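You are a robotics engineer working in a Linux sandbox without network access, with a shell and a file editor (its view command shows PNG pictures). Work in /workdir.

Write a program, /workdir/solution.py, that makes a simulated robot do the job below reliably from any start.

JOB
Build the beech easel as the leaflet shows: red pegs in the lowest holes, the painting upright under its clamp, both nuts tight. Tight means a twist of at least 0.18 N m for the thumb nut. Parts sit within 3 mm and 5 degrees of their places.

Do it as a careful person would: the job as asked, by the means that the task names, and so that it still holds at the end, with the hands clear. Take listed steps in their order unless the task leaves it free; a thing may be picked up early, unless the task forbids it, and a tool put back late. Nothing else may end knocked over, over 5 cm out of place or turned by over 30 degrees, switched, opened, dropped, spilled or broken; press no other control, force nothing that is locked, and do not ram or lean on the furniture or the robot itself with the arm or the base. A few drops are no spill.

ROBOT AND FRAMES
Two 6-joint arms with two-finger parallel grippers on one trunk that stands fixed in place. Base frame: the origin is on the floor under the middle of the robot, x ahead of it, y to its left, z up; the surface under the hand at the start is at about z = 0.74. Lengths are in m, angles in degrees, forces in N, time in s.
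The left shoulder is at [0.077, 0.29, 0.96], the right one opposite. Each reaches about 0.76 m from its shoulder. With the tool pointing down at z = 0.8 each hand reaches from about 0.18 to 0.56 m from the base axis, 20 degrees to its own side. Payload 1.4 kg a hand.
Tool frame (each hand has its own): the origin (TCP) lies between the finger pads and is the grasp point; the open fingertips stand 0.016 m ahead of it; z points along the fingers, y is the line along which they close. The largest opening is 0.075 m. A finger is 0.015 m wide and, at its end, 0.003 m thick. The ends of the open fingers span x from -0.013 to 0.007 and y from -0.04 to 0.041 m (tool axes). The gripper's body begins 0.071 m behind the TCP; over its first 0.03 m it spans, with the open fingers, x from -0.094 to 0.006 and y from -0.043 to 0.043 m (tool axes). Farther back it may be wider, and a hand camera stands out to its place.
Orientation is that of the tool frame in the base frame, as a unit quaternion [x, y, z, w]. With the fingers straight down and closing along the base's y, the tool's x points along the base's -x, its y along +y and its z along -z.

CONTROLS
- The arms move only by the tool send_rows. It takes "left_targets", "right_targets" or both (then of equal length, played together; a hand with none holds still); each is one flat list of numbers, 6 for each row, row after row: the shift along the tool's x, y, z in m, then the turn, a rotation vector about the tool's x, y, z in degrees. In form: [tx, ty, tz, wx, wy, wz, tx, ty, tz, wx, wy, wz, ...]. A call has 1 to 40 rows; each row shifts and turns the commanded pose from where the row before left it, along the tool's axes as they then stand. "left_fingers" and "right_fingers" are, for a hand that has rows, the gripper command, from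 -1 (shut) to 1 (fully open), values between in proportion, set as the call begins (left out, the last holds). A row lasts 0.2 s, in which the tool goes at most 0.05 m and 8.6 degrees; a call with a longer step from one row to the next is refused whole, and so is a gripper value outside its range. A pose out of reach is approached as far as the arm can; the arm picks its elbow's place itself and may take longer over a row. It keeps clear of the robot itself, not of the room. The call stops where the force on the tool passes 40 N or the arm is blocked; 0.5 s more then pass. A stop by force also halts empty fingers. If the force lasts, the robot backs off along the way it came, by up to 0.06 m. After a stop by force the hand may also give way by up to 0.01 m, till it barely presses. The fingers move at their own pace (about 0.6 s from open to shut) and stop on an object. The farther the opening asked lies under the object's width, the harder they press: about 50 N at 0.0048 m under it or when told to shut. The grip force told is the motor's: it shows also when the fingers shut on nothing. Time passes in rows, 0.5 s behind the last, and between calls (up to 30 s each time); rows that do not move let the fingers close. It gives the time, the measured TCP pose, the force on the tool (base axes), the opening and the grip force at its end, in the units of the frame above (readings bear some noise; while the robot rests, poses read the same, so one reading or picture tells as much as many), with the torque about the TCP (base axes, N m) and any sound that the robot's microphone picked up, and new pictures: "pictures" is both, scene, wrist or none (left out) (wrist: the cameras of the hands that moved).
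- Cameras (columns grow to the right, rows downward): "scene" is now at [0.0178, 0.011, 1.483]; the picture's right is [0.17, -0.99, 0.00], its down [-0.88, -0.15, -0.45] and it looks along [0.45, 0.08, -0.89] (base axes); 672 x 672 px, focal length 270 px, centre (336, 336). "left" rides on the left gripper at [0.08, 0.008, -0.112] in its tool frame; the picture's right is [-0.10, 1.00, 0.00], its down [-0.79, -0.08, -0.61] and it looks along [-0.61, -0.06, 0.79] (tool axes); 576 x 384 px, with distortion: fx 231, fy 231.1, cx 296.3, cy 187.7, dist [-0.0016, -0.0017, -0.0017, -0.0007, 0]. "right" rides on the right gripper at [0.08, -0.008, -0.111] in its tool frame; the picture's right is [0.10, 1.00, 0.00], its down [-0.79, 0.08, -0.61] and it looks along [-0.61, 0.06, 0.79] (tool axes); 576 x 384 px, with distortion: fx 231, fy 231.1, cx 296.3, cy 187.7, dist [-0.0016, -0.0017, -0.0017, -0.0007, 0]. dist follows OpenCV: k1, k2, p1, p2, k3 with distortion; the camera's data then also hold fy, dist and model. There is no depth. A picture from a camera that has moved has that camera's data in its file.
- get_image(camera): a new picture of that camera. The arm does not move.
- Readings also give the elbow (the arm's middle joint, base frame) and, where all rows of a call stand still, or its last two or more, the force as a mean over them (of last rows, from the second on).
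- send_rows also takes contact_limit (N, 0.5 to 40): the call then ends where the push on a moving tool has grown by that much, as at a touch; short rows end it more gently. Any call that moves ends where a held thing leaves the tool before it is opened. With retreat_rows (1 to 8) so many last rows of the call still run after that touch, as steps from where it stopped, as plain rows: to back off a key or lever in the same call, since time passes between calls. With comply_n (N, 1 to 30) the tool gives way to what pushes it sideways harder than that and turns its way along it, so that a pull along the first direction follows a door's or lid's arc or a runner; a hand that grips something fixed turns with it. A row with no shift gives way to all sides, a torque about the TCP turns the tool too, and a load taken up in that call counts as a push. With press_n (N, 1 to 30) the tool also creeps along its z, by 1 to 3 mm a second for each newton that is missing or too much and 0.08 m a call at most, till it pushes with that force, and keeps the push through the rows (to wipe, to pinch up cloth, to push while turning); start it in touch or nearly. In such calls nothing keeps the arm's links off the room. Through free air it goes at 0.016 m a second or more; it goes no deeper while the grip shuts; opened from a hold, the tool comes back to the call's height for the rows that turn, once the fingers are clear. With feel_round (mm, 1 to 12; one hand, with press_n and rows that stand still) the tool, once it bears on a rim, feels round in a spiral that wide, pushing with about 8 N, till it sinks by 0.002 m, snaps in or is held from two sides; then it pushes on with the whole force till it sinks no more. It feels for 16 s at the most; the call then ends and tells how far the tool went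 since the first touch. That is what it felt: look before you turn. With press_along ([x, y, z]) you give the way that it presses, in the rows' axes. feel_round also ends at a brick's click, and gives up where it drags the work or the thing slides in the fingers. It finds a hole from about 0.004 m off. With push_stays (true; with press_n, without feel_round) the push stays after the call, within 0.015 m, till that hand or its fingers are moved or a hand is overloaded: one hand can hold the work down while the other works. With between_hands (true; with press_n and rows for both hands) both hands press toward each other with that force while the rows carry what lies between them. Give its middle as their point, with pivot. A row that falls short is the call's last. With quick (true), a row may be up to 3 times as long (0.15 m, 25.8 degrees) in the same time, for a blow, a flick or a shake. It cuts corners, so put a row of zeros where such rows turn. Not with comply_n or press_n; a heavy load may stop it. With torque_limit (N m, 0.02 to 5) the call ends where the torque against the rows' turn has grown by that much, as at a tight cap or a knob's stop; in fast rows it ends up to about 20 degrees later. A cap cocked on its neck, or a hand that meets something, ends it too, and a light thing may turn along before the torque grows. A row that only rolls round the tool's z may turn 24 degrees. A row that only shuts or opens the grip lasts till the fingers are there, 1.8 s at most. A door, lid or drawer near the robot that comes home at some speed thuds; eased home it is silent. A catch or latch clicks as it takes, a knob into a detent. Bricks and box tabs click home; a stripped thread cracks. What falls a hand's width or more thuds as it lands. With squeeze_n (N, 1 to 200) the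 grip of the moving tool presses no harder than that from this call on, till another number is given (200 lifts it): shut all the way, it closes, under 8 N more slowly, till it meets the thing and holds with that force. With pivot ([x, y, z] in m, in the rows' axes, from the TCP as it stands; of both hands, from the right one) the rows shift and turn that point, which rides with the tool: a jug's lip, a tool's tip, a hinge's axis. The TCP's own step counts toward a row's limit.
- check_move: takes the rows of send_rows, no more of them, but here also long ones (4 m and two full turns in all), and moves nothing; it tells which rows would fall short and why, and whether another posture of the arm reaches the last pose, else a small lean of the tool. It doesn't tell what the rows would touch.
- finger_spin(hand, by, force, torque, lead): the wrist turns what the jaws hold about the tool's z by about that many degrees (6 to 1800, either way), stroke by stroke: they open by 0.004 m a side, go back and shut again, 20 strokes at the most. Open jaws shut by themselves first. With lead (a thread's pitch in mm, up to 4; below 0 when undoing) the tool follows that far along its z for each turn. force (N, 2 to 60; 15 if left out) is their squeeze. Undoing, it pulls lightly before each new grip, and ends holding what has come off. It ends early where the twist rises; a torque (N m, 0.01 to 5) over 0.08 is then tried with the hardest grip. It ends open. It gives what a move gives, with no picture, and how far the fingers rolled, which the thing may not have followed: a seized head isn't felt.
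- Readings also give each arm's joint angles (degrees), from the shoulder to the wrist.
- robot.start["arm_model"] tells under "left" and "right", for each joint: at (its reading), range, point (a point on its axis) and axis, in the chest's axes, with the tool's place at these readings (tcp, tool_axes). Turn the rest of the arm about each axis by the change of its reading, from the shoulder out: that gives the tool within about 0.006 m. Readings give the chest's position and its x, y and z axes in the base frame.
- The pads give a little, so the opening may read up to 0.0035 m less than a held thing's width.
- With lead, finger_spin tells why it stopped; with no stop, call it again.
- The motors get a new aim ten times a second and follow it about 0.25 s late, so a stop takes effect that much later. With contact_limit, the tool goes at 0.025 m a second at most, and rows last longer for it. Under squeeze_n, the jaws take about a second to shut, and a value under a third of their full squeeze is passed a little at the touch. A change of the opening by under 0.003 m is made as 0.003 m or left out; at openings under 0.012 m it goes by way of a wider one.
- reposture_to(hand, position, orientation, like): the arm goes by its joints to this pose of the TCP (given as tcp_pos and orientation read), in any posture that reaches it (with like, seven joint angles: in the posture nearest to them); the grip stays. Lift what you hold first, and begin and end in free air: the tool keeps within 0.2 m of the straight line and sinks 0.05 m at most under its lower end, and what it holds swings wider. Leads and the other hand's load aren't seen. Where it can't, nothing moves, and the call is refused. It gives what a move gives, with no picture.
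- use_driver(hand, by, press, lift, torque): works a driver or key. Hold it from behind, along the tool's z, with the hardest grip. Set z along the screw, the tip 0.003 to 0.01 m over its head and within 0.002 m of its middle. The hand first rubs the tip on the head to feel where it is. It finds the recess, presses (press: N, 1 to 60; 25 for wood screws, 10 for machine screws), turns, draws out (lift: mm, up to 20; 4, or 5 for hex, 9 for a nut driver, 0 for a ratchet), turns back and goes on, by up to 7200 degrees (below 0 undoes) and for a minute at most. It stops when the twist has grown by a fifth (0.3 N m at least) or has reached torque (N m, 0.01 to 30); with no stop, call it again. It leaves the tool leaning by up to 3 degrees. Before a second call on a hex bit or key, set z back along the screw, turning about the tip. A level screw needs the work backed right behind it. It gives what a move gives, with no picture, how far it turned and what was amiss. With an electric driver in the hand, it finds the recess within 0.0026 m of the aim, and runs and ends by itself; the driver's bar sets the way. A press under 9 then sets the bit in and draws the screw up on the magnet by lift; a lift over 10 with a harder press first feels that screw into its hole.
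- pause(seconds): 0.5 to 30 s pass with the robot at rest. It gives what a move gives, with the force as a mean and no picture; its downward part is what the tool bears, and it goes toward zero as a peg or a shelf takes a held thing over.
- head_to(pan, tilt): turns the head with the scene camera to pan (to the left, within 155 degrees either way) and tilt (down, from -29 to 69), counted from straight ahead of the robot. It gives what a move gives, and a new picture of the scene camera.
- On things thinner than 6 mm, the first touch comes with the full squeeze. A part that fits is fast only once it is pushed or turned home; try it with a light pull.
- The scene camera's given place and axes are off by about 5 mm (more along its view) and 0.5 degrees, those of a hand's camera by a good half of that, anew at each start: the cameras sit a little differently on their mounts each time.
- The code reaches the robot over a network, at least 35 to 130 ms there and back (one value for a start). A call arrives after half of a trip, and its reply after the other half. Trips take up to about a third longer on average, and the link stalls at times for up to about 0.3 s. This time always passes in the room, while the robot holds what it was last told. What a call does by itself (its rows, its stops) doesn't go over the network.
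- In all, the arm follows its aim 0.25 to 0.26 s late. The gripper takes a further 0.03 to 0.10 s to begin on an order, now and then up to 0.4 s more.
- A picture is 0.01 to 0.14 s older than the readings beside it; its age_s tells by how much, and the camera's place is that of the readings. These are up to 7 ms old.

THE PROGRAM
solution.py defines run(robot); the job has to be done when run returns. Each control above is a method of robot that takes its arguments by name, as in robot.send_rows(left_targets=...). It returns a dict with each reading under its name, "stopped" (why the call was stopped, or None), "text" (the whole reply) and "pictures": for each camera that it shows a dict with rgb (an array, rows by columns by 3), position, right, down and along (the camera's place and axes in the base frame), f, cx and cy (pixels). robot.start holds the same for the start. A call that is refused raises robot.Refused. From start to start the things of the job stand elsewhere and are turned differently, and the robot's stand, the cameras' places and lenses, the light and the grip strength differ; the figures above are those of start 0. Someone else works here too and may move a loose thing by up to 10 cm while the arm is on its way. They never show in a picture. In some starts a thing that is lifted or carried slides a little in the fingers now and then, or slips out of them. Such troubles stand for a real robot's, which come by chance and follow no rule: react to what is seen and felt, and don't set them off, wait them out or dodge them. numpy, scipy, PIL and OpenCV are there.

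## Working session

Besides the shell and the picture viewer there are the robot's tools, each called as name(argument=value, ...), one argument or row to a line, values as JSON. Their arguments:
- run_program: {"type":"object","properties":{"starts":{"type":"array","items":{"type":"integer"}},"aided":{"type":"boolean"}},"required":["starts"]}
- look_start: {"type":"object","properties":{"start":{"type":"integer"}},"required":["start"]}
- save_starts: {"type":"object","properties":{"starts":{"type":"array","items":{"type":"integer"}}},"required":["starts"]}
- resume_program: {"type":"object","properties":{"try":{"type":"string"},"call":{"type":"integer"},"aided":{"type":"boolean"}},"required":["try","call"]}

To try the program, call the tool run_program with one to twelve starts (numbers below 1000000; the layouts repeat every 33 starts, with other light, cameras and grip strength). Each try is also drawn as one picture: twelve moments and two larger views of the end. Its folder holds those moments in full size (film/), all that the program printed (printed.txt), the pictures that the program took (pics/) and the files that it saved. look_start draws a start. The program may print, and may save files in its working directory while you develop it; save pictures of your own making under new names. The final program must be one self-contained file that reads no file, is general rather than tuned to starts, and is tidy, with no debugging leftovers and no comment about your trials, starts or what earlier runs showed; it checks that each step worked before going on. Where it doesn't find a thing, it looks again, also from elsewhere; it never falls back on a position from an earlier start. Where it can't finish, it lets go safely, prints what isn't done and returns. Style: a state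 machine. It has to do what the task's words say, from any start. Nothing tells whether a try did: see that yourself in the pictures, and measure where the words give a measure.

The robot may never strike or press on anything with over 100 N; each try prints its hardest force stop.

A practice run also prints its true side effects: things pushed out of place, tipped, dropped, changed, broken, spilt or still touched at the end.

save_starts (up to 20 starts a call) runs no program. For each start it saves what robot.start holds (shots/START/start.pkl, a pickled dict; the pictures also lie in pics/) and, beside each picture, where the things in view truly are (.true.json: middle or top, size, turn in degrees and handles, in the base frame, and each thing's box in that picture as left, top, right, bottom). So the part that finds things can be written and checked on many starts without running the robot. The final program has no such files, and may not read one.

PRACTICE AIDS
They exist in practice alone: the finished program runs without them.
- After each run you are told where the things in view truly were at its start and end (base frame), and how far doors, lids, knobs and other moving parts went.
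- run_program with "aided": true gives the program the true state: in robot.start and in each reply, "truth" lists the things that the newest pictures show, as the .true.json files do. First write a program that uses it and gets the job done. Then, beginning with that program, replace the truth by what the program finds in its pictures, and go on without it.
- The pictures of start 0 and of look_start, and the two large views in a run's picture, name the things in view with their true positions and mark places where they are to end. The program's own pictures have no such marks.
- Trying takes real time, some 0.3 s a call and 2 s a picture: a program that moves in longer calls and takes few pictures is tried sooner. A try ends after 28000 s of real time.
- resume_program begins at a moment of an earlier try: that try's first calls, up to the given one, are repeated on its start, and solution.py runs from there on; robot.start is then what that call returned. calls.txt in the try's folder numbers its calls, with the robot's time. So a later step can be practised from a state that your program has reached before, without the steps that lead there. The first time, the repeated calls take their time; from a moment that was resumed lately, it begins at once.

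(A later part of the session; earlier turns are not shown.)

```bash
cd /workdir/dev; cat belief.py eye.py; sed -n 1,175p parts.py
```

```text
# ---------------------------------------------------------------- what is known, and how well
# One Kalman filter holds the errors of the joint readings, the cameras' mounts and the parts' poses.

def spread(shift_mm, turn_degrees):
    return np.r_[np.ones(3) * shift_mm * MM, np.radians(np.ones(3) * turn_degrees)]


def on_table(shift_mm, turn_degrees):
    return spread((shift_mm, shift_mm, 0.05), (0.05, 0.05, turn_degrees))


class Belief:
    def __init__(self):
        self.mean, self.covariance = np.zeros(0), np.zeros((0, 0))

    def grow(self, n):
        self.mean, self.covariance = np.pad(self.mean, (0, n)), np.pad(self.covariance, (0, n))
        return np.arange(len(self.mean) - n, len(self.mean))

    def fade(self, slots, keep, noise):
        """Keeps a share of what is known of some numbers and adds noise to them."""
        scale = np.ones(len(self.mean))
        scale[slots] = keep
        self.mean = self.mean * scale
        self.covariance = self.covariance * np.outer(scale, scale)
        self.covariance[slots, slots] += np.square(noise)

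    def root(self):
        values, vectors = np.linalg.eigh(self.covariance)
        return vectors * np.sqrt(np.maximum(values, 0))


class Frame:
    """A pose within a parent frame (or in the base frame), uncertain by a twist about a pivot."""

    def __init__(self, belief):
        self.belief, self.slots = belief, belief.grow(6)
        self.parent, self.nominal, self.pivot, self.spread = None, SAME, np.zeros(3), np.zeros(6)

    def fix(self, parent, nominal, doubt, pivot=None):
        self.parent, self.nominal, self.spread = parent, nominal, doubt
        self.pivot = nominal[:3, 3] if pivot is None else pivot
        self.belief.fade(self.slots, 0, doubt)
        return self

    def stir(self, doubt):
        self.belief.fade(self.slots, 1, doubt)

    def local(self):
        return about(self.pivot, twisted(self.belief.mean[self.slots])) @ self.nominal

    def pose(self):
        return self.parent.pose() @ self.local() if self.parent else self.local()

    def jacobian(self):
        """How each number of the state moves this frame, as twists about the base's origin."""
        J = self.parent.jacobian() if self.parent else np.zeros((6, len(self.belief.mean)))
        T = self.parent.pose() if self.parent else SAME
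        axes, pivot = T[:3, :3], apply(T, self.pivot + self.belief.mean[self.slots[:3]])
        J[:, self.slots] = np.block([[axes, np.cross(pivot, axes.T).T], [np.zeros((3, 3)), axes]])
        return J


class Tool:
    """A hand's true frame: its joint readings are off by a steady part and by one that changes as it moves."""
    STEADY = np.radians([1.7, 1.8, 1.8, 1.8, 1.8, 1.8])
    CHANGING = np.radians([0.25, 0.25, 0.3, 0.35, 0.35, 0.4])

    def __init__(self, belief, hand, readings):
        self.belief, self.hand, self.readings = belief, hand, readings
        self.steady, self.changing = belief.grow(6), belief.grow(6)
        belief.fade(self.steady, 0, self.STEADY)
        belief.fade(self.changing, 0, self.CHANGING)

    def moved(self, readings):
        keep = math.exp(-max(norm(readings - self.readings) - 0.1, 0) / 25)
        self.belief.fade(self.changing, keep, self.CHANGING * math.sqrt(1 - keep * keep))
        self.readings = readings

    def play(self):
        return 0.6 * self.STEADY

    def stir(self, doubt):
        self.belief.fade(self.steady, 1, doubt)

    def offset(self):
        return np.degrees(self.belief.mean[self.steady] + self.belief.mean[self.changing])

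    def angles(self):
        return self.readings + self.offset()

    def pose(self):
        return fk(self.hand, self.angles())

    def jacobian(self):
        J = np.zeros((6, len(self.belief.mean)))
        J[:, self.steady] = J[:, self.changing] = joint_twists(self.hand, self.angles())
        return J


class Fit:
    """Moves the state so that the edges of some things fall on the edges in a picture.

    The scenery is a function that gives all things as (shape, pose, frame); the chosen frames are fitted.
    """

    def __init__(self, picture, camera, scenery, chosen):
        self.picture, self.camera, self.scenery, self.chosen = picture, camera, scenery, chosen
        self.belief = belief = camera.belief
        prior, root = belief.mean, belief.root()
        self.step, self.information, doubt = np.zeros(len(prior)), np.eye(len(prior)), None
        for _ in range(6):
            edges, rows = self.edges(7.0 if doubt is None or doubt > 3 else 4.0)
            if len(rows) < 5:
                break
            rows = rows @ root
            now = float(np.percentile(norm(rows), 85))
            doubt = now if doubt is None else min(now, doubt)
            moved = self.improve(edges, rows, doubt, doubt / now)
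            belief.mean = prior + root @ self.step
            if doubt < 1.0 and moved < 0.6:
                break
            doubt = max(doubt / 3, min(moved / 4, doubt * 0.9))
        self.mean, self.covariance = belief.mean, root @ np.linalg.solve(self.information, root.T)
        self.seen, self.support = self.judge()
        belief.mean = prior

    def edges(self, spacing):
        things = self.scenery()
        wanted = [k for k, thing in enumerate(things) if thing[2] in self.chosen]
        edges = Edges(self.picture, self.camera.pose(), [thing[:2] for thing in things], wanted, spacing)
        self.owners = [thing[2] for thing in things]
        rows, own = np.zeros((len(edges.point), len(self.belief.mean))), self.camera.jacobian()
        for k in np.unique(edges.thing):
            its = edges.thing == k
            gain = edges.gain[its]
            rows[its] = np.c_[gain, np.cross(edges.point[its], gain)] @ (things[k][2].jacobian() - own)
        return edges, rows

    def improve(self, edges, rows, doubt, share):
        """One round: a sampled search where the doubt (pixels) is large, then weighted least squares."""
        reach, width = int(np.clip(3 * doubt + 3, 4, 48)), float(np.clip(doubt / 3, 0.9, 5.0))
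        edges.search(reach)
        change = self.sample(edges, rows, reach, width, share) if doubt > 1.5 else np.zeros(len(self.step))
        _, edge, count = np.unique(edges.edge, return_inverse=True, return_counts=True)
        bias = 0.15 ** 2 + (0.12 * MM * norm(edges.gain)) ** 2
        for width in (width * 1.3, width, width, width):
            found, sure = edges.match(rows @ change, width)
            weight = sure / ((0.45 * width) ** 2 + count[edge] * (bias + (0.25 * (width - 0.9)) ** 2))
            self.information = np.eye(len(change)) + (rows.T * weight) @ rows
            change = np.linalg.solve(self.information, (rows.T * weight) @ found - self.step)
        self.step = self.step + change
        return float(np.percentile(np.abs(rows @ change), 90))

    def sample(self, edges, rows, reach, width, share):
        values, vectors = np.linalg.eigh(rows.T @ rows / len(rows))
        modes = vectors[:, -int(np.clip((np.sqrt(np.abs(values)) * share > 0.25 * width).sum(), 1, 6)):]
        moves = (rows @ modes)[::len(rows) // 500 + 1].astype(np.float32)
        grid = np.arange(-2 * reach, 2 * reach + 1) / 2
        like = (edges.score[..., None] * np.exp(-0.5 * ((edges.place[..., None] - grid) / width) ** 2)).max(1)
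        like = like[::len(rows) // 500 + 1]
        random = np.random.default_rng(0)
        mean, covariance = np.zeros(modes.shape[1]), np.eye(modes.shape[1]) * share ** 2 * 1.3
        for _ in range(4):
            tried = np.vstack([mean, random.multivariate_normal(mean, covariance, 700)]).astype(np.float32)
            index = np.clip(np.rint(2 * tried @ moves.T).astype(int) + 2 * reach, 0, 4 * reach)
            score = like[np.arange(len(like)), index].mean(1) - 0.004 * ((tried + self.step @ modes) ** 2).sum(1)
            best = tried[np.argsort(-score)[:20]]
            mean, covariance = best[0], np.atleast_2d(np.cov(best.T)) * 1.2 + 1e-9 * np.eye(len(mean))
        return modes @ mean

    def judge(self):
        """For each chosen frame: how many edge points should show, and what share of them does."""
        edges, _ = self.edges(4.0)
        sure = edges.search(3).match(np.zeros(len(edges.point)), 1.0)[1]
        seen, support = {}, {}
        for frame in self.chosen:
            its = np.isin(edges.thing, [k for k, owner in enumerate(self.owners) if owner is frame])
            seen[frame] = float(edges.plain[its].sum())
            support[frame] = float(sure[its] @ edges.plain[its] / (seen[frame] + 1e-9))
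        self.final = edges
        return seen, support

    def total(self):
        return sum(self.support[frame] * self.seen[frame] for frame in self.chosen)

    def surprise(self):
        return float(self.step @ self.step)

    def accept(self):
        self.belief.mean, self.belief.covariance = self.mean, self.covariance


# ---------------------------------------------------------------- pictures

LUMA = np.float32([0.3, 0.55, 0.15])


class Picture:
    """One camera picture with its lens."""

    def __init__(self, data):
        self.rgb = np.ascontiguousarray(data['rgb'][:, :, :3]).astype(np.float32)
        self.height, self.width = self.rgb.shape[:2]
        self.f = np.array([data['f'], data.get('fy', data['f'])])
        self.centre = np.array([data['cx'], data['cy']]) - 0.5
        self.dist = np.array(data.get('dist', np.zeros(5)), float)
        axes = Rotation.from_matrix(np.c_[data['right'], data['down'], data['along']]).as_matrix()
        self.read_pose = at(data['position'], axes)
        self.dark = 0.06 * float(self.rgb.mean()) + 2.0

    def project(self, points):
        """Pixels of points given in the camera's frame."""
        p = points[..., :2] / np.maximum(points[..., 2:], 1e-3)
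        x, y = p[..., 0], p[..., 1]
        r2 = np.minimum(x * x + y * y, 4.0)
        k1, k2, p1, p2, k3 = self.dist
        radial = 1 + r2 * (k1 + r2 * (k2 + r2 * k3))
        return np.stack([x * radial + 2 * p1 * x * y + p2 * (r2 + 2 * x * x),
                         y * radial + 2 * p2 * x * y + p1 * (r2 + 2 * y * y)], -1) * self.f + self.centre

    def inside(self, pixels, border=3):
        return ((pixels >= border) & (pixels <= [self.width - 1 - border, self.height - 1 - border])).all(-1)

    def sample(self, pixels, image=None):
        if not pixels.size:
            return np.zeros(pixels.shape[:-1] + (3,), np.float32)
        pixels = pixels.astype(np.float32)
        return cv2.remap(self.rgb if image is None else image, pixels[..., 0], pixels[..., 1], cv2.INTER_LINEAR,
                         borderMode=cv2.BORDER_REPLICATE)

    def tones(self, rgb):
        """Warmth (red against blue) and brightness, both as logarithms."""
        rgb = np.maximum(rgb, 0) + self.dark
        return np.log(rgb[..., 0] / rgb[..., 2]), np.log(rgb @ LUMA)


def cast(things, eye, rays):
    """First meeting of rays with things (shape, pose): distance, normal, surface and the thing's number."""
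    n = len(rays)
    distance, normal = np.full(n, np.inf), np.tile(UP, (n, 1))
    surface, owner = np.zeros(n, int), np.full(n, -1)
    for k, (shape, T) in enumerate(things):
        origin, local = T[:3, :3].T @ (eye - T[:3, 3]), rays @ T[:3, :3]
        with np.errstate(divide='ignore', invalid='ignore'):
            a, b = (shape.lo - 1e-5 - origin) / local, (shape.hi + 1e-5 - origin) / local
        enter, leave = np.minimum(a, b).max(1), np.maximum(a, b).min(1)
        near = np.nonzero((enter <= leave) & (leave > 0) & (enter < distance))[0]
        if len(near):
            d, nrm, s = shape.cast(origin, local[near])
            first = d < distance[near]
            hit = near[first]
            distance[hit], normal[hit], surface[hit], owner[hit] = d[first], nrm[first] @ T[:3, :3].T, s[first], k
    return distance, normal, surface, owner


class Edges:
    """The edge points of some things that a picture should show, and the steps in colour found across each."""

    def __init__(self, picture, camera, things, wanted, spacing=4.0):
        self.picture, self.camera = picture, camera
        eye, f = camera[:3, 3], picture.f[0]
        rows = [np.zeros((0, 11))]
        for k in wanted:
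            shape, T = things[k]
            if not shape.lines and not shape.circles:
                continue
            local_eye = apply(inv(T), eye)
            away = max(np.linalg.norm(local_eye - np.clip(local_eye, shape.lo, shape.hi)), 0.06)
            p, t, e = shape.outline(local_eye, spacing * away / f)
            rows.append(np.c_[apply(T, p), t @ T[:3, :3].T, p, e + 1000 * k, np.full(len(p), k)])
        rows = np.vstack(rows)
        seen = apply(inv(camera), rows[:, :3])
        rows = rows[(seen[:, 2] > 0.02) & picture.inside(picture.project(seen), 4)]
        ray = rows[:, :3] - eye
        away = np.linalg.norm(ray, axis=1)
        across = np.cross(ray, rows[:, 3:6]) / away[:, None]
        broad = np.linalg.norm(across, axis=1)
        across = unit(across)
        depth = ray @ camera[:3, 2]
        aside = across * (1.5 * depth / f)[:, None]
        met = cast(things, eye, unit(np.vstack([ray, ray - aside, ray + aside])))
        distance, normal, surface, owner = [m.reshape(3, len(rows), *m.shape[1:]) for m in met]
        front = (owner[1:] != rows[:, 10]) & (distance[1:] < away - 0.004)
        warmth, light = WARMTH[surface[1:]], BRIGHTNESS[surface[1:]] + 0.5 * (normal[1:, :, 2] - 1)
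        alike = (surface[1] == surface[2]) & ((normal[1] * normal[2]).sum(1) > 0.93)
        keep = ((distance[0] > away - 0.0006) & (broad > 0.25) & ~front.any(0) & ~alike
                & (owner[1:] == rows[:, 10]).any(0))
        rows, self.warmth, self.light = rows[keep], warmth[:, keep], light[:, keep]
        self.point, self.local = rows[:, :3], rows[:, 6:9]
        with np.errstate(invalid='ignore'):
            bold = (np.abs(np.diff(self.warmth, axis=0)) > 0.7) | (np.abs(np.diff(self.light, axis=0)) > 0.7)
        self.plain = np.where(bold[0], 1.0, 0.35)
        self.edge, self.thing = rows[:, 9].astype(int), rows[:, 10].astype(int)
        self.pixel = self.pixels(self.point)
        along = unit(self.pixels(self.point + 1e-4 * rows[:, 3:6]) - self.pixel)
        self.normal = along[:, ::-1] * [1, -1]
        self.gain = np.stack([((self.pixels(self.point + 1e-5 * e) - self.pixel) * self.normal).sum(1) / 1e-5
                              for e in np.eye(3)], 1)
        side = np.sign((self.gain * across[keep]).sum(1))[:, None]
        self.normal, self.gain = self.normal * side, self.gain * side

    def pixels(self, points):
        return self.picture.project(apply(inv(self.camera), points))

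    def search(self, reach):
        """Scores the colour steps within reach pixels of each point against the step expected there."""
        t = np.arange(-2 * int(reach) - 6, 2 * int(reach) + 7) / 2.0
        line = self.pixel[:, None] + t[:, None] * self.normal[:, None]
        along = (self.normal[:, ::-1] * [1, -1])[:, None]
        rgb = sum(self.picture.sample(line + s * along) for s in (-1.2, 0.0, 1.2)) / 3
        slope = (rgb[:, 6:-4] - rgb[:, 4:-6]) + 0.7 * (rgb[:, 7:-3] - rgb[:, 3:-7])
        slope = np.linalg.norm(slope + 0.7 * slope.mean(-1, keepdims=True), axis=-1)
        a, b, c = slope[:, :-2], slope[:, 1:-1], slope[:, 2:]
        peak = (b > a) & (b >= c) & self.picture.inside(line[:, 6:-6], 2)
        place = t[6:-6] + 0.25 * (a - c) / np.minimum(a - 2 * b + c, -1e-6)
        before = self.picture.tones((rgb[:, 1:-11] + rgb[:, 2:-10] + rgb[:, 3:-9]) / 3)
        after = self.picture.tones((rgb[:, 9:-3] + rgb[:, 10:-2] + rgb[:, 11:-1]) / 3)
        warmer, brighter = after[0] - before[0], after[1] - before[1]
        want_warmer, want_brighter = [(v[1] - v[0])[:, None] for v in (self.warmth, self.light)]
        with np.errstate(invalid='ignore', divide='ignore'):
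            by_colour = np.clip(warmer / want_warmer * 2.2 - 0.2, 0, 1)
            by_light = np.where(np.abs(want_brighter) > 0.22, np.clip(brighter * np.sign(want_brighter) / 0.2 - 0.2, 0, 1),
                                0.6 * np.clip(np.hypot(brighter, 0.5 * warmer) / 0.2 - 0.3, 0, 1))
            by_either = np.fmax(by_light, by_colour * np.isnan(want_brighter) * (np.abs(want_warmer) > 0.4))
            score = np.where(np.abs(want_warmer) > 0.7, by_colour, by_either)
            for tone, want in zip((before[0], after[0]), self.warmth):
                score = score * np.nan_to_num(np.clip((0.95 - np.abs(tone - want[:, None])) / 0.35, 0, 1), nan=1.0)
        strongest = maximum_filter1d(b, 9, axis=1)
        score = np.where(peak, score * np.clip(2.5 * b / (strongest + 1e-6) - 1.25, 0, 1), 0.0)
        best = np.argsort(-score, axis=1)[:, :min(8, 2 + int(reach) // 3)]
        self.score, self.place = np.take_along_axis(score, best, 1), np.take_along_axis(place, best, 1)
        self.place = np.where(self.score > 0, self.place, 0.0)
        return self

    def match(self, moved, width):
        """For points moved by so many pixels: where their edges lie, and how sure that is (0 to 1)."""
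        like = self.score * np.exp(-0.5 * ((self.place - moved[:, None]) / width) ** 2)
        sharp = like ** 3
        sure = like.max(1)
        return (sharp * self.place).sum(1) / (sharp.sum(1) + 1e-30), sure


# ---------------------------------------------------------------- the easel's parts (mm)
# The easel's frame is its sill's: x to the right, y to the back, z up from the table.

SPAN = 56.0
POSTS_Y = -36.3
PITCH, THREAD = 1.0, 5.6
TIGHT = 0.32
HOVER = 0.007


def pair(half_x, *rest):
    """A box at each of the easel's two sides."""
    return [(x - half_x, x + half_x, *rest) for x in (-SPAN, SPAN)]


def place(x, y, z):
    return shift(x * MM, y * MM, z * MM)


@dataclass(eq=False)
class Kind:
    """A kind of part: its looks, its bulk, where it may be gripped, and where it belongs."""
    name: str
    shape: Shape
    bulk: list
    grips: list
    seats: list
    entry: float
    spins: np.ndarray = None
    rest: np.ndarray = None
    way_in: tuple = (0, 0, -1)
    squeeze: float = 60.0
    give: float = 0.3
    round: bool = False
    spot: tuple = (0, 0, 0)
    view: tuple = (0, 0, 0)
    mouths: tuple = ((0, 0, 0),)
    taker: str = None
    front: tuple = (0, 0, 0)
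    squashed: Shape = None
    play: tuple = (0.4, 0.4, 0.5, 0.5, 0.5)

    def __post_init__(self):
        self.shape.done()
        self.bulk = np.array(self.bulk, float).reshape(-1, 3, 2) * MM
        self.spins = SAME[None] if self.spins is None else self.spins
        self.rest = SAME if self.rest is None else self.rest
        self.entry *= MM
        self.way_in, self.view, self.front = np.array(self.way_in, float), np.array(self.view), np.array(self.front)
        self.play = np.r_[np.array([*self.play[:2], 0.15]) * MM, np.radians(self.play[2:])]
        self.spot, self.mouths = np.array(self.spot) * MM, np.array(self.mouths) * MM
        self.mouth = self.mouths.mean(0)


def painting_shape(half):
    shape = Shape('canvas').block([(-70, 70, -half, half, 0, 100)])
    for band, low, high in (('meadow', 0.2, 26), ('trees', 26, 68), ('sky', 68, 99.8)):
        shape.solid(corners((-69.8, 69.8, -half - 0.05, -half + 0.1, low, high)), band)
    return shape


def make_kinds():
    half_turn, any_turn = rz(np.array([0, 180])), rz(np.arange(0, 360, 15))
    sill = Shape('beech').block([(-100, 100, -14, 14, 0, 28)], pair(12.6, -14, 14, 13.9, 28))
    foot = Shape('beech').block([(-12, 12, -83, 83, 0, 28)], [
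        (-12, 12, -69.85, -52.65, 15.8, 28), (-12, 12, 38.7, 67.9, 0, 14.3), (-6.3, 6.3, 7.55, 26.45, 5, 28)])
    rail = Shape('beech').block([(-85, 85, -8, 8, 0, 28), (-26, 26, -54, -8, 0, 11.8)], pair(12.6, -8, 8, 0, 12.3))
    rail.rod((0, -31, 11.8), (0, -31, 20), 20, 'brass').disc((0, -31, 20), UP, 17.7, 'unknown')
    upright = Shape('beech').block([(-6, 6, -9, 9, -21, 0)])
    upright.hull(rectangle(9, 12, 0) + rectangle(9, 12, 196.2) + rectangle(5, 7.7, 200.3))
    upright.rod((0, 0, 200), (0, 0, 222), 2.8, 'steel', rims=(1,))
    for z, s in itertools.product((22, 44, 66), (-1, 1)):
        upright.disc((0, 12 * s, z), (0, s, 0), 4.1)
    peg = Shape('red').hull([(8.66 * math.cos(t), y, 8.66 * math.sin(t))
                             for t in (np.arange(8) + 0.5) * math.pi / 4 for y in (-16, 0)])
    peg.rod((0, 0, 0), (0, 22, 0), 3.7, rims=(1,))
    ledge_bulk = [(-90, 90, -38, 18, 0, 16), (-90, 90, -38, -32.3, 16, 23)]
    ledge = Shape('beech').block(ledge_bulk, pair(9.8, -12.6, 12.6, 0, 16))
    clamp = Shape('walnut').block([(-74, 74, -38, 18, 6.3, 22), (-74, 74, -38, -32.5, 0, 6.3),
                                   (-30, 30, 0, 18, 0, 6.3)], pair(9.8, -12.6, 12.6, 6.3, 22))
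    head = Shape('beech').block([(-80, 80, -12, 12, 0, 12)])
    for x in (-SPAN, SPAN):
        head.disc((x, 0, 12), UP, 3.55).disc((x, 0, 0), -UP, 3.55)
    nut = Shape('black').rod((0, 0, 6.4), (0, 0, 19), 13.7).rod((0, 0, 0), (0, 0, 6.4), 7.1, rims=(0,))
    cup = Shape('steel').rod((0, 0, 0), (0, 0, 33.9), 16, 'mirror', rims=()).disc((0, 0, 33.9), UP, 15.6, 'steel')

    posts = [(-SPAN, 0, 0), (SPAN, 0, 0)]

    def both(y, z):
        return [place(x, y, z) for x in (-SPAN, SPAN)]

    return [
        Kind('sill', sill, [(-100, 100, -14, 14, 0, 28)],
             [(-43, 43, -14, 14, 0, 28), (69, 100, -14, 14, 0, 28), (-100, -69, -14, 14, 0, 28)], [SAME], 0, half_turn),
        Kind('foot', foot, [(-12, 12, -83, 83, 0, 28)],
             [(-12, 12, -83, 38, 0, 28), (-12, 12, 68, 83, 0, 28)], both(-53.3, 0), 28, spot=(0, 18, 0), view=(0, 1, 0),
             mouths=[(0, 53.3, 0)], play=(0.3, 0.3, 0.1, 0.2, 1.3)),
        Kind('dipper rail', rail, [(-85, 85, -8, 8, 0, 28), (-26, 26, -54, -8, 0, 12), (-11, 11, -51, -11, 12, 20),
                                   (-19, 19, -44, -18, 12, 20)],
             [(x - 8, x + 8, -8, 8, 12, 28) for x in (-30, -25, 25, 30)] + [(x - 8, x + 8, -8, 8, 0, 28) for x in (-79, 79)],
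             [place(0, -114.55, 3.5)], 24.5, mouths=posts, taker='foot', play=(1.5, 0.5, 1.0, 0.1, 0.4)),
        Kind('upright', upright, [(-6, 6, -9, 9, -21, 0), (-9, 9, -12, 12, 0, 200), (-3, 3, -3, 3, 200, 222)],
             [(-9, 9, -12, 12, 4, 196)], both(POSTS_Y, 28), 21, half_turn, rx(-90),
             spot=(0, 0, 55), view=(0, 0, -1), mouths=[(0, 0, -21)], taker='foot', play=(0.6, 0.5, 0.3, 0.3, 1.2)),
        Kind('peg', peg, [(-8, 8, -16, 0, -8, 8), (-4, 4, 0, 22, -4, 4)],
             [(-8, 8, -16, -4, -8, 8), (-8, 8, -19, -7, -8, 8)],
             both(POSTS_Y - 12, 50), 22, ry(np.arange(0, 360, 45)), way_in=(0, 1, 0), spot=(0, -8, 0),
             view=(0, 1, 0), mouths=[(0, 22, 0)], taker='upright', front=(0, -16, -3), play=(0.6, 0.8, 1.5, 3, 1.5)),
        Kind('ledge', ledge, ledge_bulk, [(-90, 90, -38, 18, 0, 16)], [place(0, POSTS_Y, 57.8)], 192.2, mouths=posts, taker='upright', play=(0.7, 0.5, 1.5, 0.3, 0.4)),
        Kind('painting', painting_shape(8), [(-70, 70, -8, 8, 0, 100)], [(-70, 70, -8, 8, 83, 100)],
             [place(0, POSTS_Y - 21.8, 73.8)], 7, squeeze=20, give=1.2, mouths=posts, taker='ledge',
             front=(0, -6.5, 70), play=(1.5, 1.2, 1.0, 0.3, 0.8), squashed=painting_shape(6.25).done()),
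        Kind('clamp', clamp, [(-74, 74, -38, 18, 0, 22)], [(-74, 74, -38, 18, 4, 22)],
             [place(0, POSTS_Y, 167.5)], 76.2, mouths=posts, taker='upright', play=(0.8, 0.8, 1.5, 0.5, 0.4)),
        Kind('head rail', head, [(-80, 80, -12, 12, 0, 12)], [(-80, 80, -12, 12, 0, 12)],
             [place(0, POSTS_Y, 228.2)], 21.8, half_turn, mouths=posts, taker='upright', play=(1.0, 1.0, 0.3, 0.2, 0.7)),
        Kind('nut', nut, [(-14, 14, -14, 14, 0, 19)], [(-14, 14, -7, 7, 3, 19)], both(POSTS_Y, 240.2), 9.8, any_turn,
             round=True, taker='upright', play=(0.8, 0.8, 0.5, 0.5, 0)),
        Kind('cup', cup, [(-16, 16, -16, 16, 0, 34)], [(-16, 16, -7, 7, 12, 34)], [place(0, -145.55, 15.3)], 8.2,
             any_turn, squeeze=12, round=True, taker='dipper rail', play=(1.5, 1.2, 0.5, 0.5, 0))]


ORDER = make_kinds()
KINDS = {kind.name: kind for kind in ORDER}


def resting(kind, up):
    """The pose of a part that lies on the table with its middle over the origin and the given direction up."""
    up = unit(np.array(up, float))
    x = np.eye(3)[np.abs(up).argmin()]
    T = at(np.zeros(3), np.array([x, np.cross(up, x), up]))
    return shift(*-apply(T, kind.shape.middle)[:2], TABLE_Z - apply(T, np.vstack(kind.shape.corners))[:, 2].min()) @ T


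def upward_axis(T):
    k = int(np.abs(T[2, :3]).argmax())
    return tuple(np.eye(3)[k] * np.sign(T[2, k]) + 0.0)


# ---------------------------------------------------------------- the gripper (mm, in the tool's frame)

FINGER_Z = np.array([16, 8, 0, -10, -20, -38, -52, -66.0])
FINGER_BACK = np.array([-5, -11, -18, -28, -38, -60, -90, -92.0])
FINGER_OUTSIDE = np.array([2.2, 3.2, 4.5, 7.0, 10.2, 17.2, 21.5, 25.0])
FINGER_FRONT = 7.0
FULL_OPENING = 0.075


def finger_shape():
    """The finger on the side of +y, from its pad."""
    shape = Shape('black')
    rings = [[(x, y, z) for x in (FINGER_FRONT, back) for y in (0, outside)]
             for z, back, outside in zip(FINGER_Z, FINGER_BACK, FINGER_OUTSIDE)]
    for a, b in zip(rings, rings[1:]):
        shape.solid(a + b)
    return shape.edge([ring[1] for ring in rings[-2::-1]] + [ring[0] for ring in rings[:3]]).done()


def palm_shape():
    shape = Shape('black')
    shape.solid(corners((-94, 7, -45, 45, -84, -61)))
    shape.solid(corners((-73, -15, -29, 29, -190, -84)))
    return shape.done()


FINGER, PALM = finger_shape(), palm_shape()
MIRROR = np.diag([1.0, -1.0, 1.0, 1.0])
TABLE = Shape('table').block([(100, 1100, -700, 700, -30, -0.1)]).done()

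PLATE = Shape('black').block([(-80, 165, -410, 410, 820, 890)]).done()
```

```bash
cd /workdir/dev; cat kin.py grasps.py; cat e1.py; cat t_plan.py
```

```text
# ---------------------------------------------------------------- poses and kinematics
# Lengths are in metres and angles in degrees. A pose is a 4x4 matrix, or a stack of them.
# A twist is a shift (m) and a turn (rad).

HANDS = ('left', 'right')
SIDE = {'left': 1.0, 'right': -1.0}
OTHER = {'left': 'right', 'right': 'left'}
SHOULDER = {hand: np.array([0.06, 0.3 * side, 0.96]) for hand, side in SIDE.items()}
LIMITS = np.array([[-148, 173], [-88, 118], [24, 175], [-88, 88], [2, 178], [-118, 118]], float)
UPPER_ARM, FOREARM, FOREARM_BEND = 0.264, math.hypot(0.06, 0.245), math.atan2(0.06, 0.245)
TABLE_Z = 0.74
MM = 0.001
UP = np.array([0.0, 0.0, 1.0])
SAME = np.eye(4)
DOWN = np.diag([-1.0, 1.0, -1.0, 1.0])


def rotation(axis, angle):
    angle = np.radians(angle)
    T = np.zeros(np.shape(angle) + (4, 4))
    i, j = (axis + 1) % 3, (axis + 2) % 3
    T[..., axis, axis] = T[..., 3, 3] = 1
    T[..., i, i] = T[..., j, j] = np.cos(angle)
    T[..., j, i] = np.sin(angle)
    T[..., i, j] = -T[..., j, i]
    return T


def rx(angle):
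    return rotation(0, angle)


def ry(angle):
    return rotation(1, angle)


def rz(angle):
    return rotation(2, angle)


def at(point, R=None):
    """The pose at a point, with the axes R if given."""
    T = np.zeros(np.shape(point)[:-1] + (4, 4)) + SAME
    T[..., :3, 3] = point
    if R is not None:
        T[..., :3, :3] = R
    return T


def shift(x=0.0, y=0.0, z=0.0):
    return at(np.stack(np.broadcast_arrays(x, y, z), -1))


def inv(T):
    R = np.swapaxes(T[..., :3, :3], -1, -2)
    return at(-(R @ T[..., :3, 3:])[..., 0], R)


def apply(T, points):
    """Points (or one point) carried by a pose; a stack of poses gives a stack of results."""
    points = np.asarray(points, float)
    origin = T[..., :3, 3] if points.ndim == 1 else T[..., None, :3, 3]
    return points @ np.swapaxes(T[..., :3, :3], -1, -2) + origin


def twisted(step):
    return at(step[:3], cv2.Rodrigues(np.array(step[3:], float))[0])


def twist(A, B):
    """The step from pose A to pose B in A's axes."""
    D = inv(A) @ B
    return np.concatenate([D[..., :3, 3], Rotation.from_matrix(D[..., :3, :3]).as_rotvec()], -1)


def gap(A, B):
    """Distance and angle between two poses."""
    cos = ((A[..., :3, :3] * B[..., :3, :3]).sum((-1, -2)) - 1) / 2
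    return norm(A[..., :3, 3] - B[..., :3, 3]), np.degrees(np.arccos(np.clip(cos, -1, 1)))


def line(A, B, stride, swing=6.0):
    """Evenly spaced poses on the straight way from A to B, without A."""
    n = max(1, math.ceil(max(np.divide(gap(A, B), [stride, swing]))))
    step = twist(A, B)
    return np.array([A @ twisted(step * i / n) for i in range(1, n + 1)])


def about(point, T):
    """The motion T done about a point rather than about the origin."""
    return at(point) @ T @ at(np.negative(point))


def norm(v):
    return np.sqrt((v * v).sum(-1))


def unit(v):
    return v / (norm(v)[..., None] + 1e-12)


def heading(v):
    return np.degrees(np.arctan2(v[..., 1], v[..., 0]))


def link_frames(hand, q):
    """Frames behind the shoulder, the elbow and the three wrist joints, and the tool's."""
    s = SIDE[hand]
    T = at(SHOULDER[hand]) @ rz(-s * q[..., 0])
    frames = []
    for offset, joint in (((0.02, 0, 0), ry(q[..., 1])), ((0, 0, 0.264), ry(q[..., 2])),
                          ((-0.06, 0, 0.245), ry(q[..., 3])), ((0, 0, 0.074), rx(-s * q[..., 4])),
                          ((0, 0, 0), ry(q[..., 5])), ((0.044, -0.1663 * s, 0), rx(90 * s))):
        joint[..., :3, 3] = offset
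        T = T @ joint
        frames.append(T)
    return frames


def fk(hand, q):
    return link_frames(hand, q)[-1]


def ik(hand, T):
    """Joint angles for a tool pose; not a number where it is too far away."""
    s = SIDE[hand]
    wrist = T[..., :3, 3] - 0.044 * T[..., :3, 0] - 0.1663 * T[..., :3, 2] - SHOULDER[hand]
    azimuth = heading(wrist)
    M = rz(-azimuth) @ T @ rx(-90 * s)
    pitch = np.arctan2(-s * M[..., 0, 1], -s * M[..., 2, 1]) % (2 * math.pi)
    r, z = norm(wrist[..., :2]) - 0.02 - 0.074 * np.sin(pitch), wrist[..., 2] - 0.074 * np.cos(pitch)
    cos = (r * r + z * z - UPPER_ARM ** 2 - FOREARM ** 2) / (2 * UPPER_ARM * FOREARM)
    bend = np.arccos(np.where(np.abs(cos) <= 1, cos, np.nan))
    shoulder = np.arctan2(r, z) - np.arctan2(FOREARM * np.sin(bend), UPPER_ARM + FOREARM * np.cos(bend))
    elbow = bend + FOREARM_BEND
    return np.degrees(np.stack([-s * np.radians(azimuth), shoulder, elbow, pitch - shoulder - elbow,
                                np.arccos(np.clip(M[..., 1, 1], -1, 1)),
                                np.arctan2(-s * M[..., 1, 0], s * M[..., 1, 2])], -1))


def joint_twists(hand, q):
    """What one radian of each joint does to the tool, as twists about the base's origin (6x6)."""
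    s = SIDE[hand]
    F = link_frames(hand, q)
    axes = np.array([-s * UP, F[0][:3, 1], F[0][:3, 1], F[0][:3, 1], -s * F[2][:3, 0], F[4][:3, 1]])
    points = np.array([SHOULDER[hand]] + [F[i][:3, 3] for i in (0, 1, 2, 3, 3)])
    return np.vstack([np.cross(points, axes).T, axes.T])


def joint_margin(q):
    """How far the joints are from their stops, from a stretched elbow and from a folded wrist."""
    low, high = LIMITS[:, 0] + [60, 0, 6, 0, 12, 0], LIMITS[:, 1] - [60, 0, 0, 0, 12, 0]
    return np.nan_to_num(np.minimum(q - low, high - q).min(-1), nan=-99.0)


# ---------------------------------------------------------------- grasps

@dataclass
class Grasps:
    """Tool poses in a part's frame, with the width gripped, the fingers' overlap and a cost."""
    poses: np.ndarray
    width: np.ndarray
    overlap: np.ndarray
    cost: np.ndarray

    def __getitem__(self, which):
        return Grasps(self.poses[which], self.width[which], self.overlap[which], self.cost[which])


@functools.cache
def grasps_of(name, up):
    """The ways to take a part from above when its axis `up` (a tuple) points up."""
    kind, up = KINDS[name], np.array(up, float)
    upward = int(np.abs(up).argmax())
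    pitch = np.r_[-55:56:5.0]
    rows = []
    for box, across, flip in itertools.product(np.array(kind.grips, float).reshape(-1, 3, 2) * MM, range(3), (1, -1)):
        width, along = np.ptp(box[across]), 3 - upward - across
        if across == upward or width > 0.06 or kind.round and (across or flip < 0 and upward == 2):
            continue
        bottom, top = np.sort(box[upward] * up[upward])
        tip = max(bottom + 0.003, top - 0.023)
        y = np.eye(3)[across] * flip
        level = at(np.zeros(3), np.c_[np.cross(y, -up), y, -up])
        inset = max(np.ptp(box[along]) / 2 - 0.008, 0)
        for offset in np.linspace(-inset, inset, 2 * int(inset / 0.009 + 0.5) + 1):
            point = box.mean(1) + np.eye(3)[along] * offset
            point[upward] = 0
            height = tip + 0.007 * np.cos(np.radians(pitch)) + 0.006 * np.abs(np.sin(np.radians(pitch)))
            poses = at(point + up * height[:, None]) @ level @ ry(pitch) @ shift(z=-0.009)
            cost = (np.square((point[along] - kind.spot[along]) / 0.045) + np.square(pitch / 35)
                    + 1.5 * (level[:3, 0] @ kind.view < -0.5) + 1.5 * (top - tip < 0.0091 < kind.shape.hi[2] - 0.006))
            overlap = ((kind.bulk * up[:, None]).max() - tip) / np.cos(np.radians(pitch))
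            rows.append((poses, np.full(len(pitch), width), overlap, cost))
    if not rows:
        raise Trouble(f'the {name} cannot be taken as it lies')
    grasps = Grasps(*[np.concatenate(column) for column in zip(*rows)])
    lying = resting(kind, tuple(up))
    room, _ = hand_room('left', lying @ grasps.poses, grasps.width, Obstacles().add_part(kind, lying))
    return grasps[np.isfinite(room_cost(room))]


def hand_room(hand, poses, width, obstacles, table_z=TABLE_Z, slack=(0.014, 0.009)):
    """The room that the opened hand has at some poses, and by how much it is best opened there."""
    room = np.zeros((len(slack), len(poses)))
    for w, (k, extra) in itertools.product(np.unique(width), enumerate(slack)):
        balls = hand_balls(hand, min(w + extra, FULL_OPENING))
        for some in np.array_split(np.nonzero(width == w)[0], len(poses) // 200 + 1):
            if len(some):
                placed = carried(poses[some], balls)
                room[k, some] = np.minimum(obstacles.clearance(placed), over_table(placed, table_z) * 2)
    return room.max(0), np.array(slack)[room.argmax(0)]


def room_cost(room):
    return np.where(room > 0.0028, np.square(np.maximum(0.007 - room, 0) / 0.003), np.inf)


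def reach_cost(hand, poses, offset):
    """Poses (..., n, 4, 4) that an arm is to pass through: what it costs that they are near its limits."""
    q = ik(hand, poses)
    margin = joint_margin(q - offset).min(-1)
    smooth = np.nan_to_num(np.abs(np.diff(q, axis=-2)).max((-1, -2), initial=0), nan=99) < 50
    stretch = np.square(np.maximum(62 - q[..., 2].min(-1), 0) / 18)
    return np.where((margin > 3) & smooth, np.square(np.maximum(12 - margin, 0) / 7) + stretch, np.inf)


def span_cost(hand, poses):
    """The cost of fitting a part far from the shoulder, where the arm moves more coarsely."""
    return np.square(np.maximum(norm(poses[..., :2, 3] - SHOULDER[hand][:2]) - 0.3, 0) / 0.12)


def body_cost(hand, poses):
    """The cost of working close to the robot's own body."""
    return np.square(np.maximum(0.035 - ROBOT.clearance(carried(poses, HULL_BALLS[hand])), 0) / 0.01)


def seats_before(kind, seat):
    """The parts that may be on the easel when this one goes on, with their seats."""
    return [(other, T) for other in ORDER[:ORDER.index(kind) + 1] for k, T in enumerate(other.seats)
            if other is not kind or k != seat]


@dataclass
class Fittings:
    """Ways to put a part in its seat: grasp, spin, the tool's poses on the way (easel's frame), cost, opening."""
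    grasp: np.ndarray
    spin: np.ndarray
    poses: np.ndarray
    cost: np.ndarray
    slack: np.ndarray


@functools.cache
def fittings_of(name, up, seat, hand):
    kind, grasps = KINDS[name], grasps_of(name, up)
    spin, grasp = [a.ravel() for a in np.indices((len(kind.spins), len(grasps.cost)))]
    seated = kind.seats[seat] @ kind.spins[spin] @ grasps.poses[grasp]
    obstacles, with_part = Obstacles(), Obstacles().add_part(kind, kind.seats[seat])
    for other, T in seats_before(kind, seat):
        obstacles.add_part(other, T)
    with_part.boxes += obstacles.boxes
    room, slack = hand_room(hand, seated, grasps.width[grasp], with_part, 0.0)
    keep = np.isfinite(room_cost(room)) & ((seated[:, 2, 2] < -0.75) | (name != 'nut'))
    spin, grasp, seated, room, slack = spin[keep], grasp[keep], seated[keep], room[keep], slack[keep]
    way = [at(-kind.way_in * back) @ seated for back in steps(0, kind.entry + HOVER, 0.015)]
    out = seated @ shift(z=-grasps.overlap[grasp] - 0.006)
    tilted = [tilts_of(name, seat)[0][0] @ seated] if name == 'peg' else []
    for poses in way[1:] + [out] + tilted:
        room = np.minimum(room, hand_room(hand, poses, grasps.width[grasp], obstacles, 0.0, (0.012,))[0] + 0.001)
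    cost = room_cost(room) + grasps.cost[grasp] * (3 if name == 'nut' else 1)
    keep = np.isfinite(cost)
    last = [about(kind.seats[seat][:3, 3], rz(-turn)) @ seated for turn in (30, 60, 90)] if name == 'nut' else [out]
    poses = np.stack([way[-1], way[len(way) // 2], seated] + last, 1)
    return Fittings(grasp[keep], spin[keep], poses[keep], cost[keep], slack[keep])


def fingertips(way, azimuths, pitches, rolls):
    """Turns of the shut hand about the origin, placed so that its fingertips touch there when it moves along a way."""
    azimuth, pitch, roll = [a.ravel() for a in np.meshgrid(azimuths, pitches, rolls)]
    tools = rz(90 + azimuth) @ ry(pitch - 90) @ DOWN @ rz(roll)
    tips = apply(tools, corners((FINGER_BACK[0], FINGER_FRONT, -FINGER_OUTSIDE[0], FINGER_OUTSIDE[0], FINGER_Z[0], FINGER_Z[0])))
    ahead = (tips @ way)[..., None]
    touch = (tips * np.exp(ahead)).sum(1) / np.exp(ahead).sum(1)
    return at(-(touch + (ahead.max(1) - (touch @ way)[:, None]) * way) * MM) @ tools, azimuth


@functools.cache
def pokes_of(name, seat, hand):
    """Ways (easel's frame) that bring the shut fingertips from the front to a seated part, and their costs."""
    poked, obstacles = KINDS[name], Obstacles()
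    for kind in ORDER:
        for T in np.delete(kind.seats, [seat] * (kind is poked), 0):
            obstacles.add_part(kind, T)
    tools, azimuth = fingertips(np.array([0, 1.0, 0]), np.r_[-50:51:10.0], np.r_[10:41:5.0], np.r_[0:360:15.0])
    home = at(apply(poked.seats[seat], poked.front * MM)) @ tools
    room = np.minimum(*[hand_room(hand, shift(y=y) @ home, np.zeros(len(home)), obstacles, 0.0, (0.0,))[0] for y in (-0.015, 0)])
    steep = np.degrees(np.arcsin(unit(apply(tools, (0.08, 0, -0.112)))[:, 2]))
    cost = np.square(np.maximum(0.005 - room, 0) / 0.002) + np.square(np.maximum(steep - 40, 0) / 10) + np.square(azimuth / 60)
    return np.stack([shift(y=-0.025) @ home, home], 1)[room > 0.0015], cost[room > 0.0015]
class E(Dev):
    TROUBLES=6; MAXTIME=6600; MAXCALLS=2400
def run(robot): launch(robot,E)
import os; os.environ['MODS']='head kin shapes parts eye belief space world grasps routes planner dbg'
from lib import *
import time,sys,lay,pickle
os.chdir('/workdir')
TAB=pickle.load(open('dev/tables.pkl','rb'))
def setup(s):
    st=pickle.load(open(f'shots/{s}/start.pkl','rb'))
    w=World(st); truth=lay.things(s); from_truth(w,truth)
    x0,x1,y0,y1=TAB[s%33]; x0=min(x0,min(t["centre"][0] for t in truth if t["name"] in NAME)-0.02)
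    w.table=np.min([MAP[...,0]-x0,x0+0.68-MAP[...,0],MAP[...,1]-y0,y1-MAP[...,1]],0)
    lf=[t for t in truth if t['name']=='leaflet']
    c,yaw=(lf[0]['centre'],lf[0]['yaw']) if lf else ([max(x0+0.55,0.72),-0.06,0],-90)
    w.furniture.add(shift(c[0],c[1],TABLE_Z)@rz(yaw),np.array([[[-0.21,0.21],[-0.097,0.097],[0,0.09]],[[-0.21,0.21],[-0.045,0.097],[0.09,0.18]],[[-0.21,0.21],[0.007,0.097],[0.18,0.265]]]),'leaflet')
    for p in w.parts:
        if not p.found: p.lay(shift(0.3,-0.55)@resting(p.kind,upward_axis(p.kind.rest)),on_table(1,1))
    return w
def dry(s,seed=None):
    w=setup(s); P=Planner(w); t=time.time(); rng=np.random.default_rng(seed)
    ok=P.choose_site(); ts=time.time()-t
    if not ok: print(s,'NO SITE'); return
    if seed is not None:
        for h in HANDS: w.belief.mean[w.tools[h].steady]=rng.normal(0,1,6)*np.radians([1.2,1.5,2,3,2,2])
    log=[]; T0=time.time()
    for kind in KINDS.values():
        n=0
        while P.open_seats(kind):
            t=time.time(); m=P.next_move(kind); dt=time.time()-t; n+=1
            if m is None or n>12:
                p=next(p for p in w.parts if p.kind is kind and p.loose()); seat=P.open_seats(kind)[0]
                log.append('FAIL %s%s'%(kind.name,p.middle()[:2].round(2)))
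                p.fix(None,P.site@kind.seats[seat],on_table(1,1)); p.seat=seat; continue
            if m.seat is None: m.part.lay(m.target,on_table(1,1)); m.part.moves+=1; log.append('(%s%s%s)'%(m.part.kind.name[:2],m.hand[0].upper(),' rake' if m.raked else ' tw' if not m.part.kind.round and gap(m.swing,SAME)[1]>1 else ''))
            else:
                m.part.fix(None,P.easel()@m.target,on_table(1,1)); m.part.seat=m.seat; log.append('%s%s%.0f'%(kind.name[:2],m.hand[0].upper(),m.cost))
                if kind.name=='sill': w.sill.fix(None,P.site,on_table(1,1))
                if kind.name=='foot' and seed is not None:
                    D=about(w.sill.middle(),rz(rng.normal(0,1.5)))@shift(*rng.normal(0,0.005,2))
                    for p in w.parts:
                        if p.seat is not None: p.fix(None,D@p.pose(),on_table(1,1))
            if dt>8: log[-1]+='[%.0fs]'%dt
    print(s,'site',P.site[:2,3].round(2),heading(P.site[:3,1]).round(),'%.0f+%.0fs'%(ts,time.time()-T0),len(log),' '.join(log),flush=True)
if __name__=='__main__':
    for s in sys.argv[1:]: dry(*map(int,s.split(':')))
```

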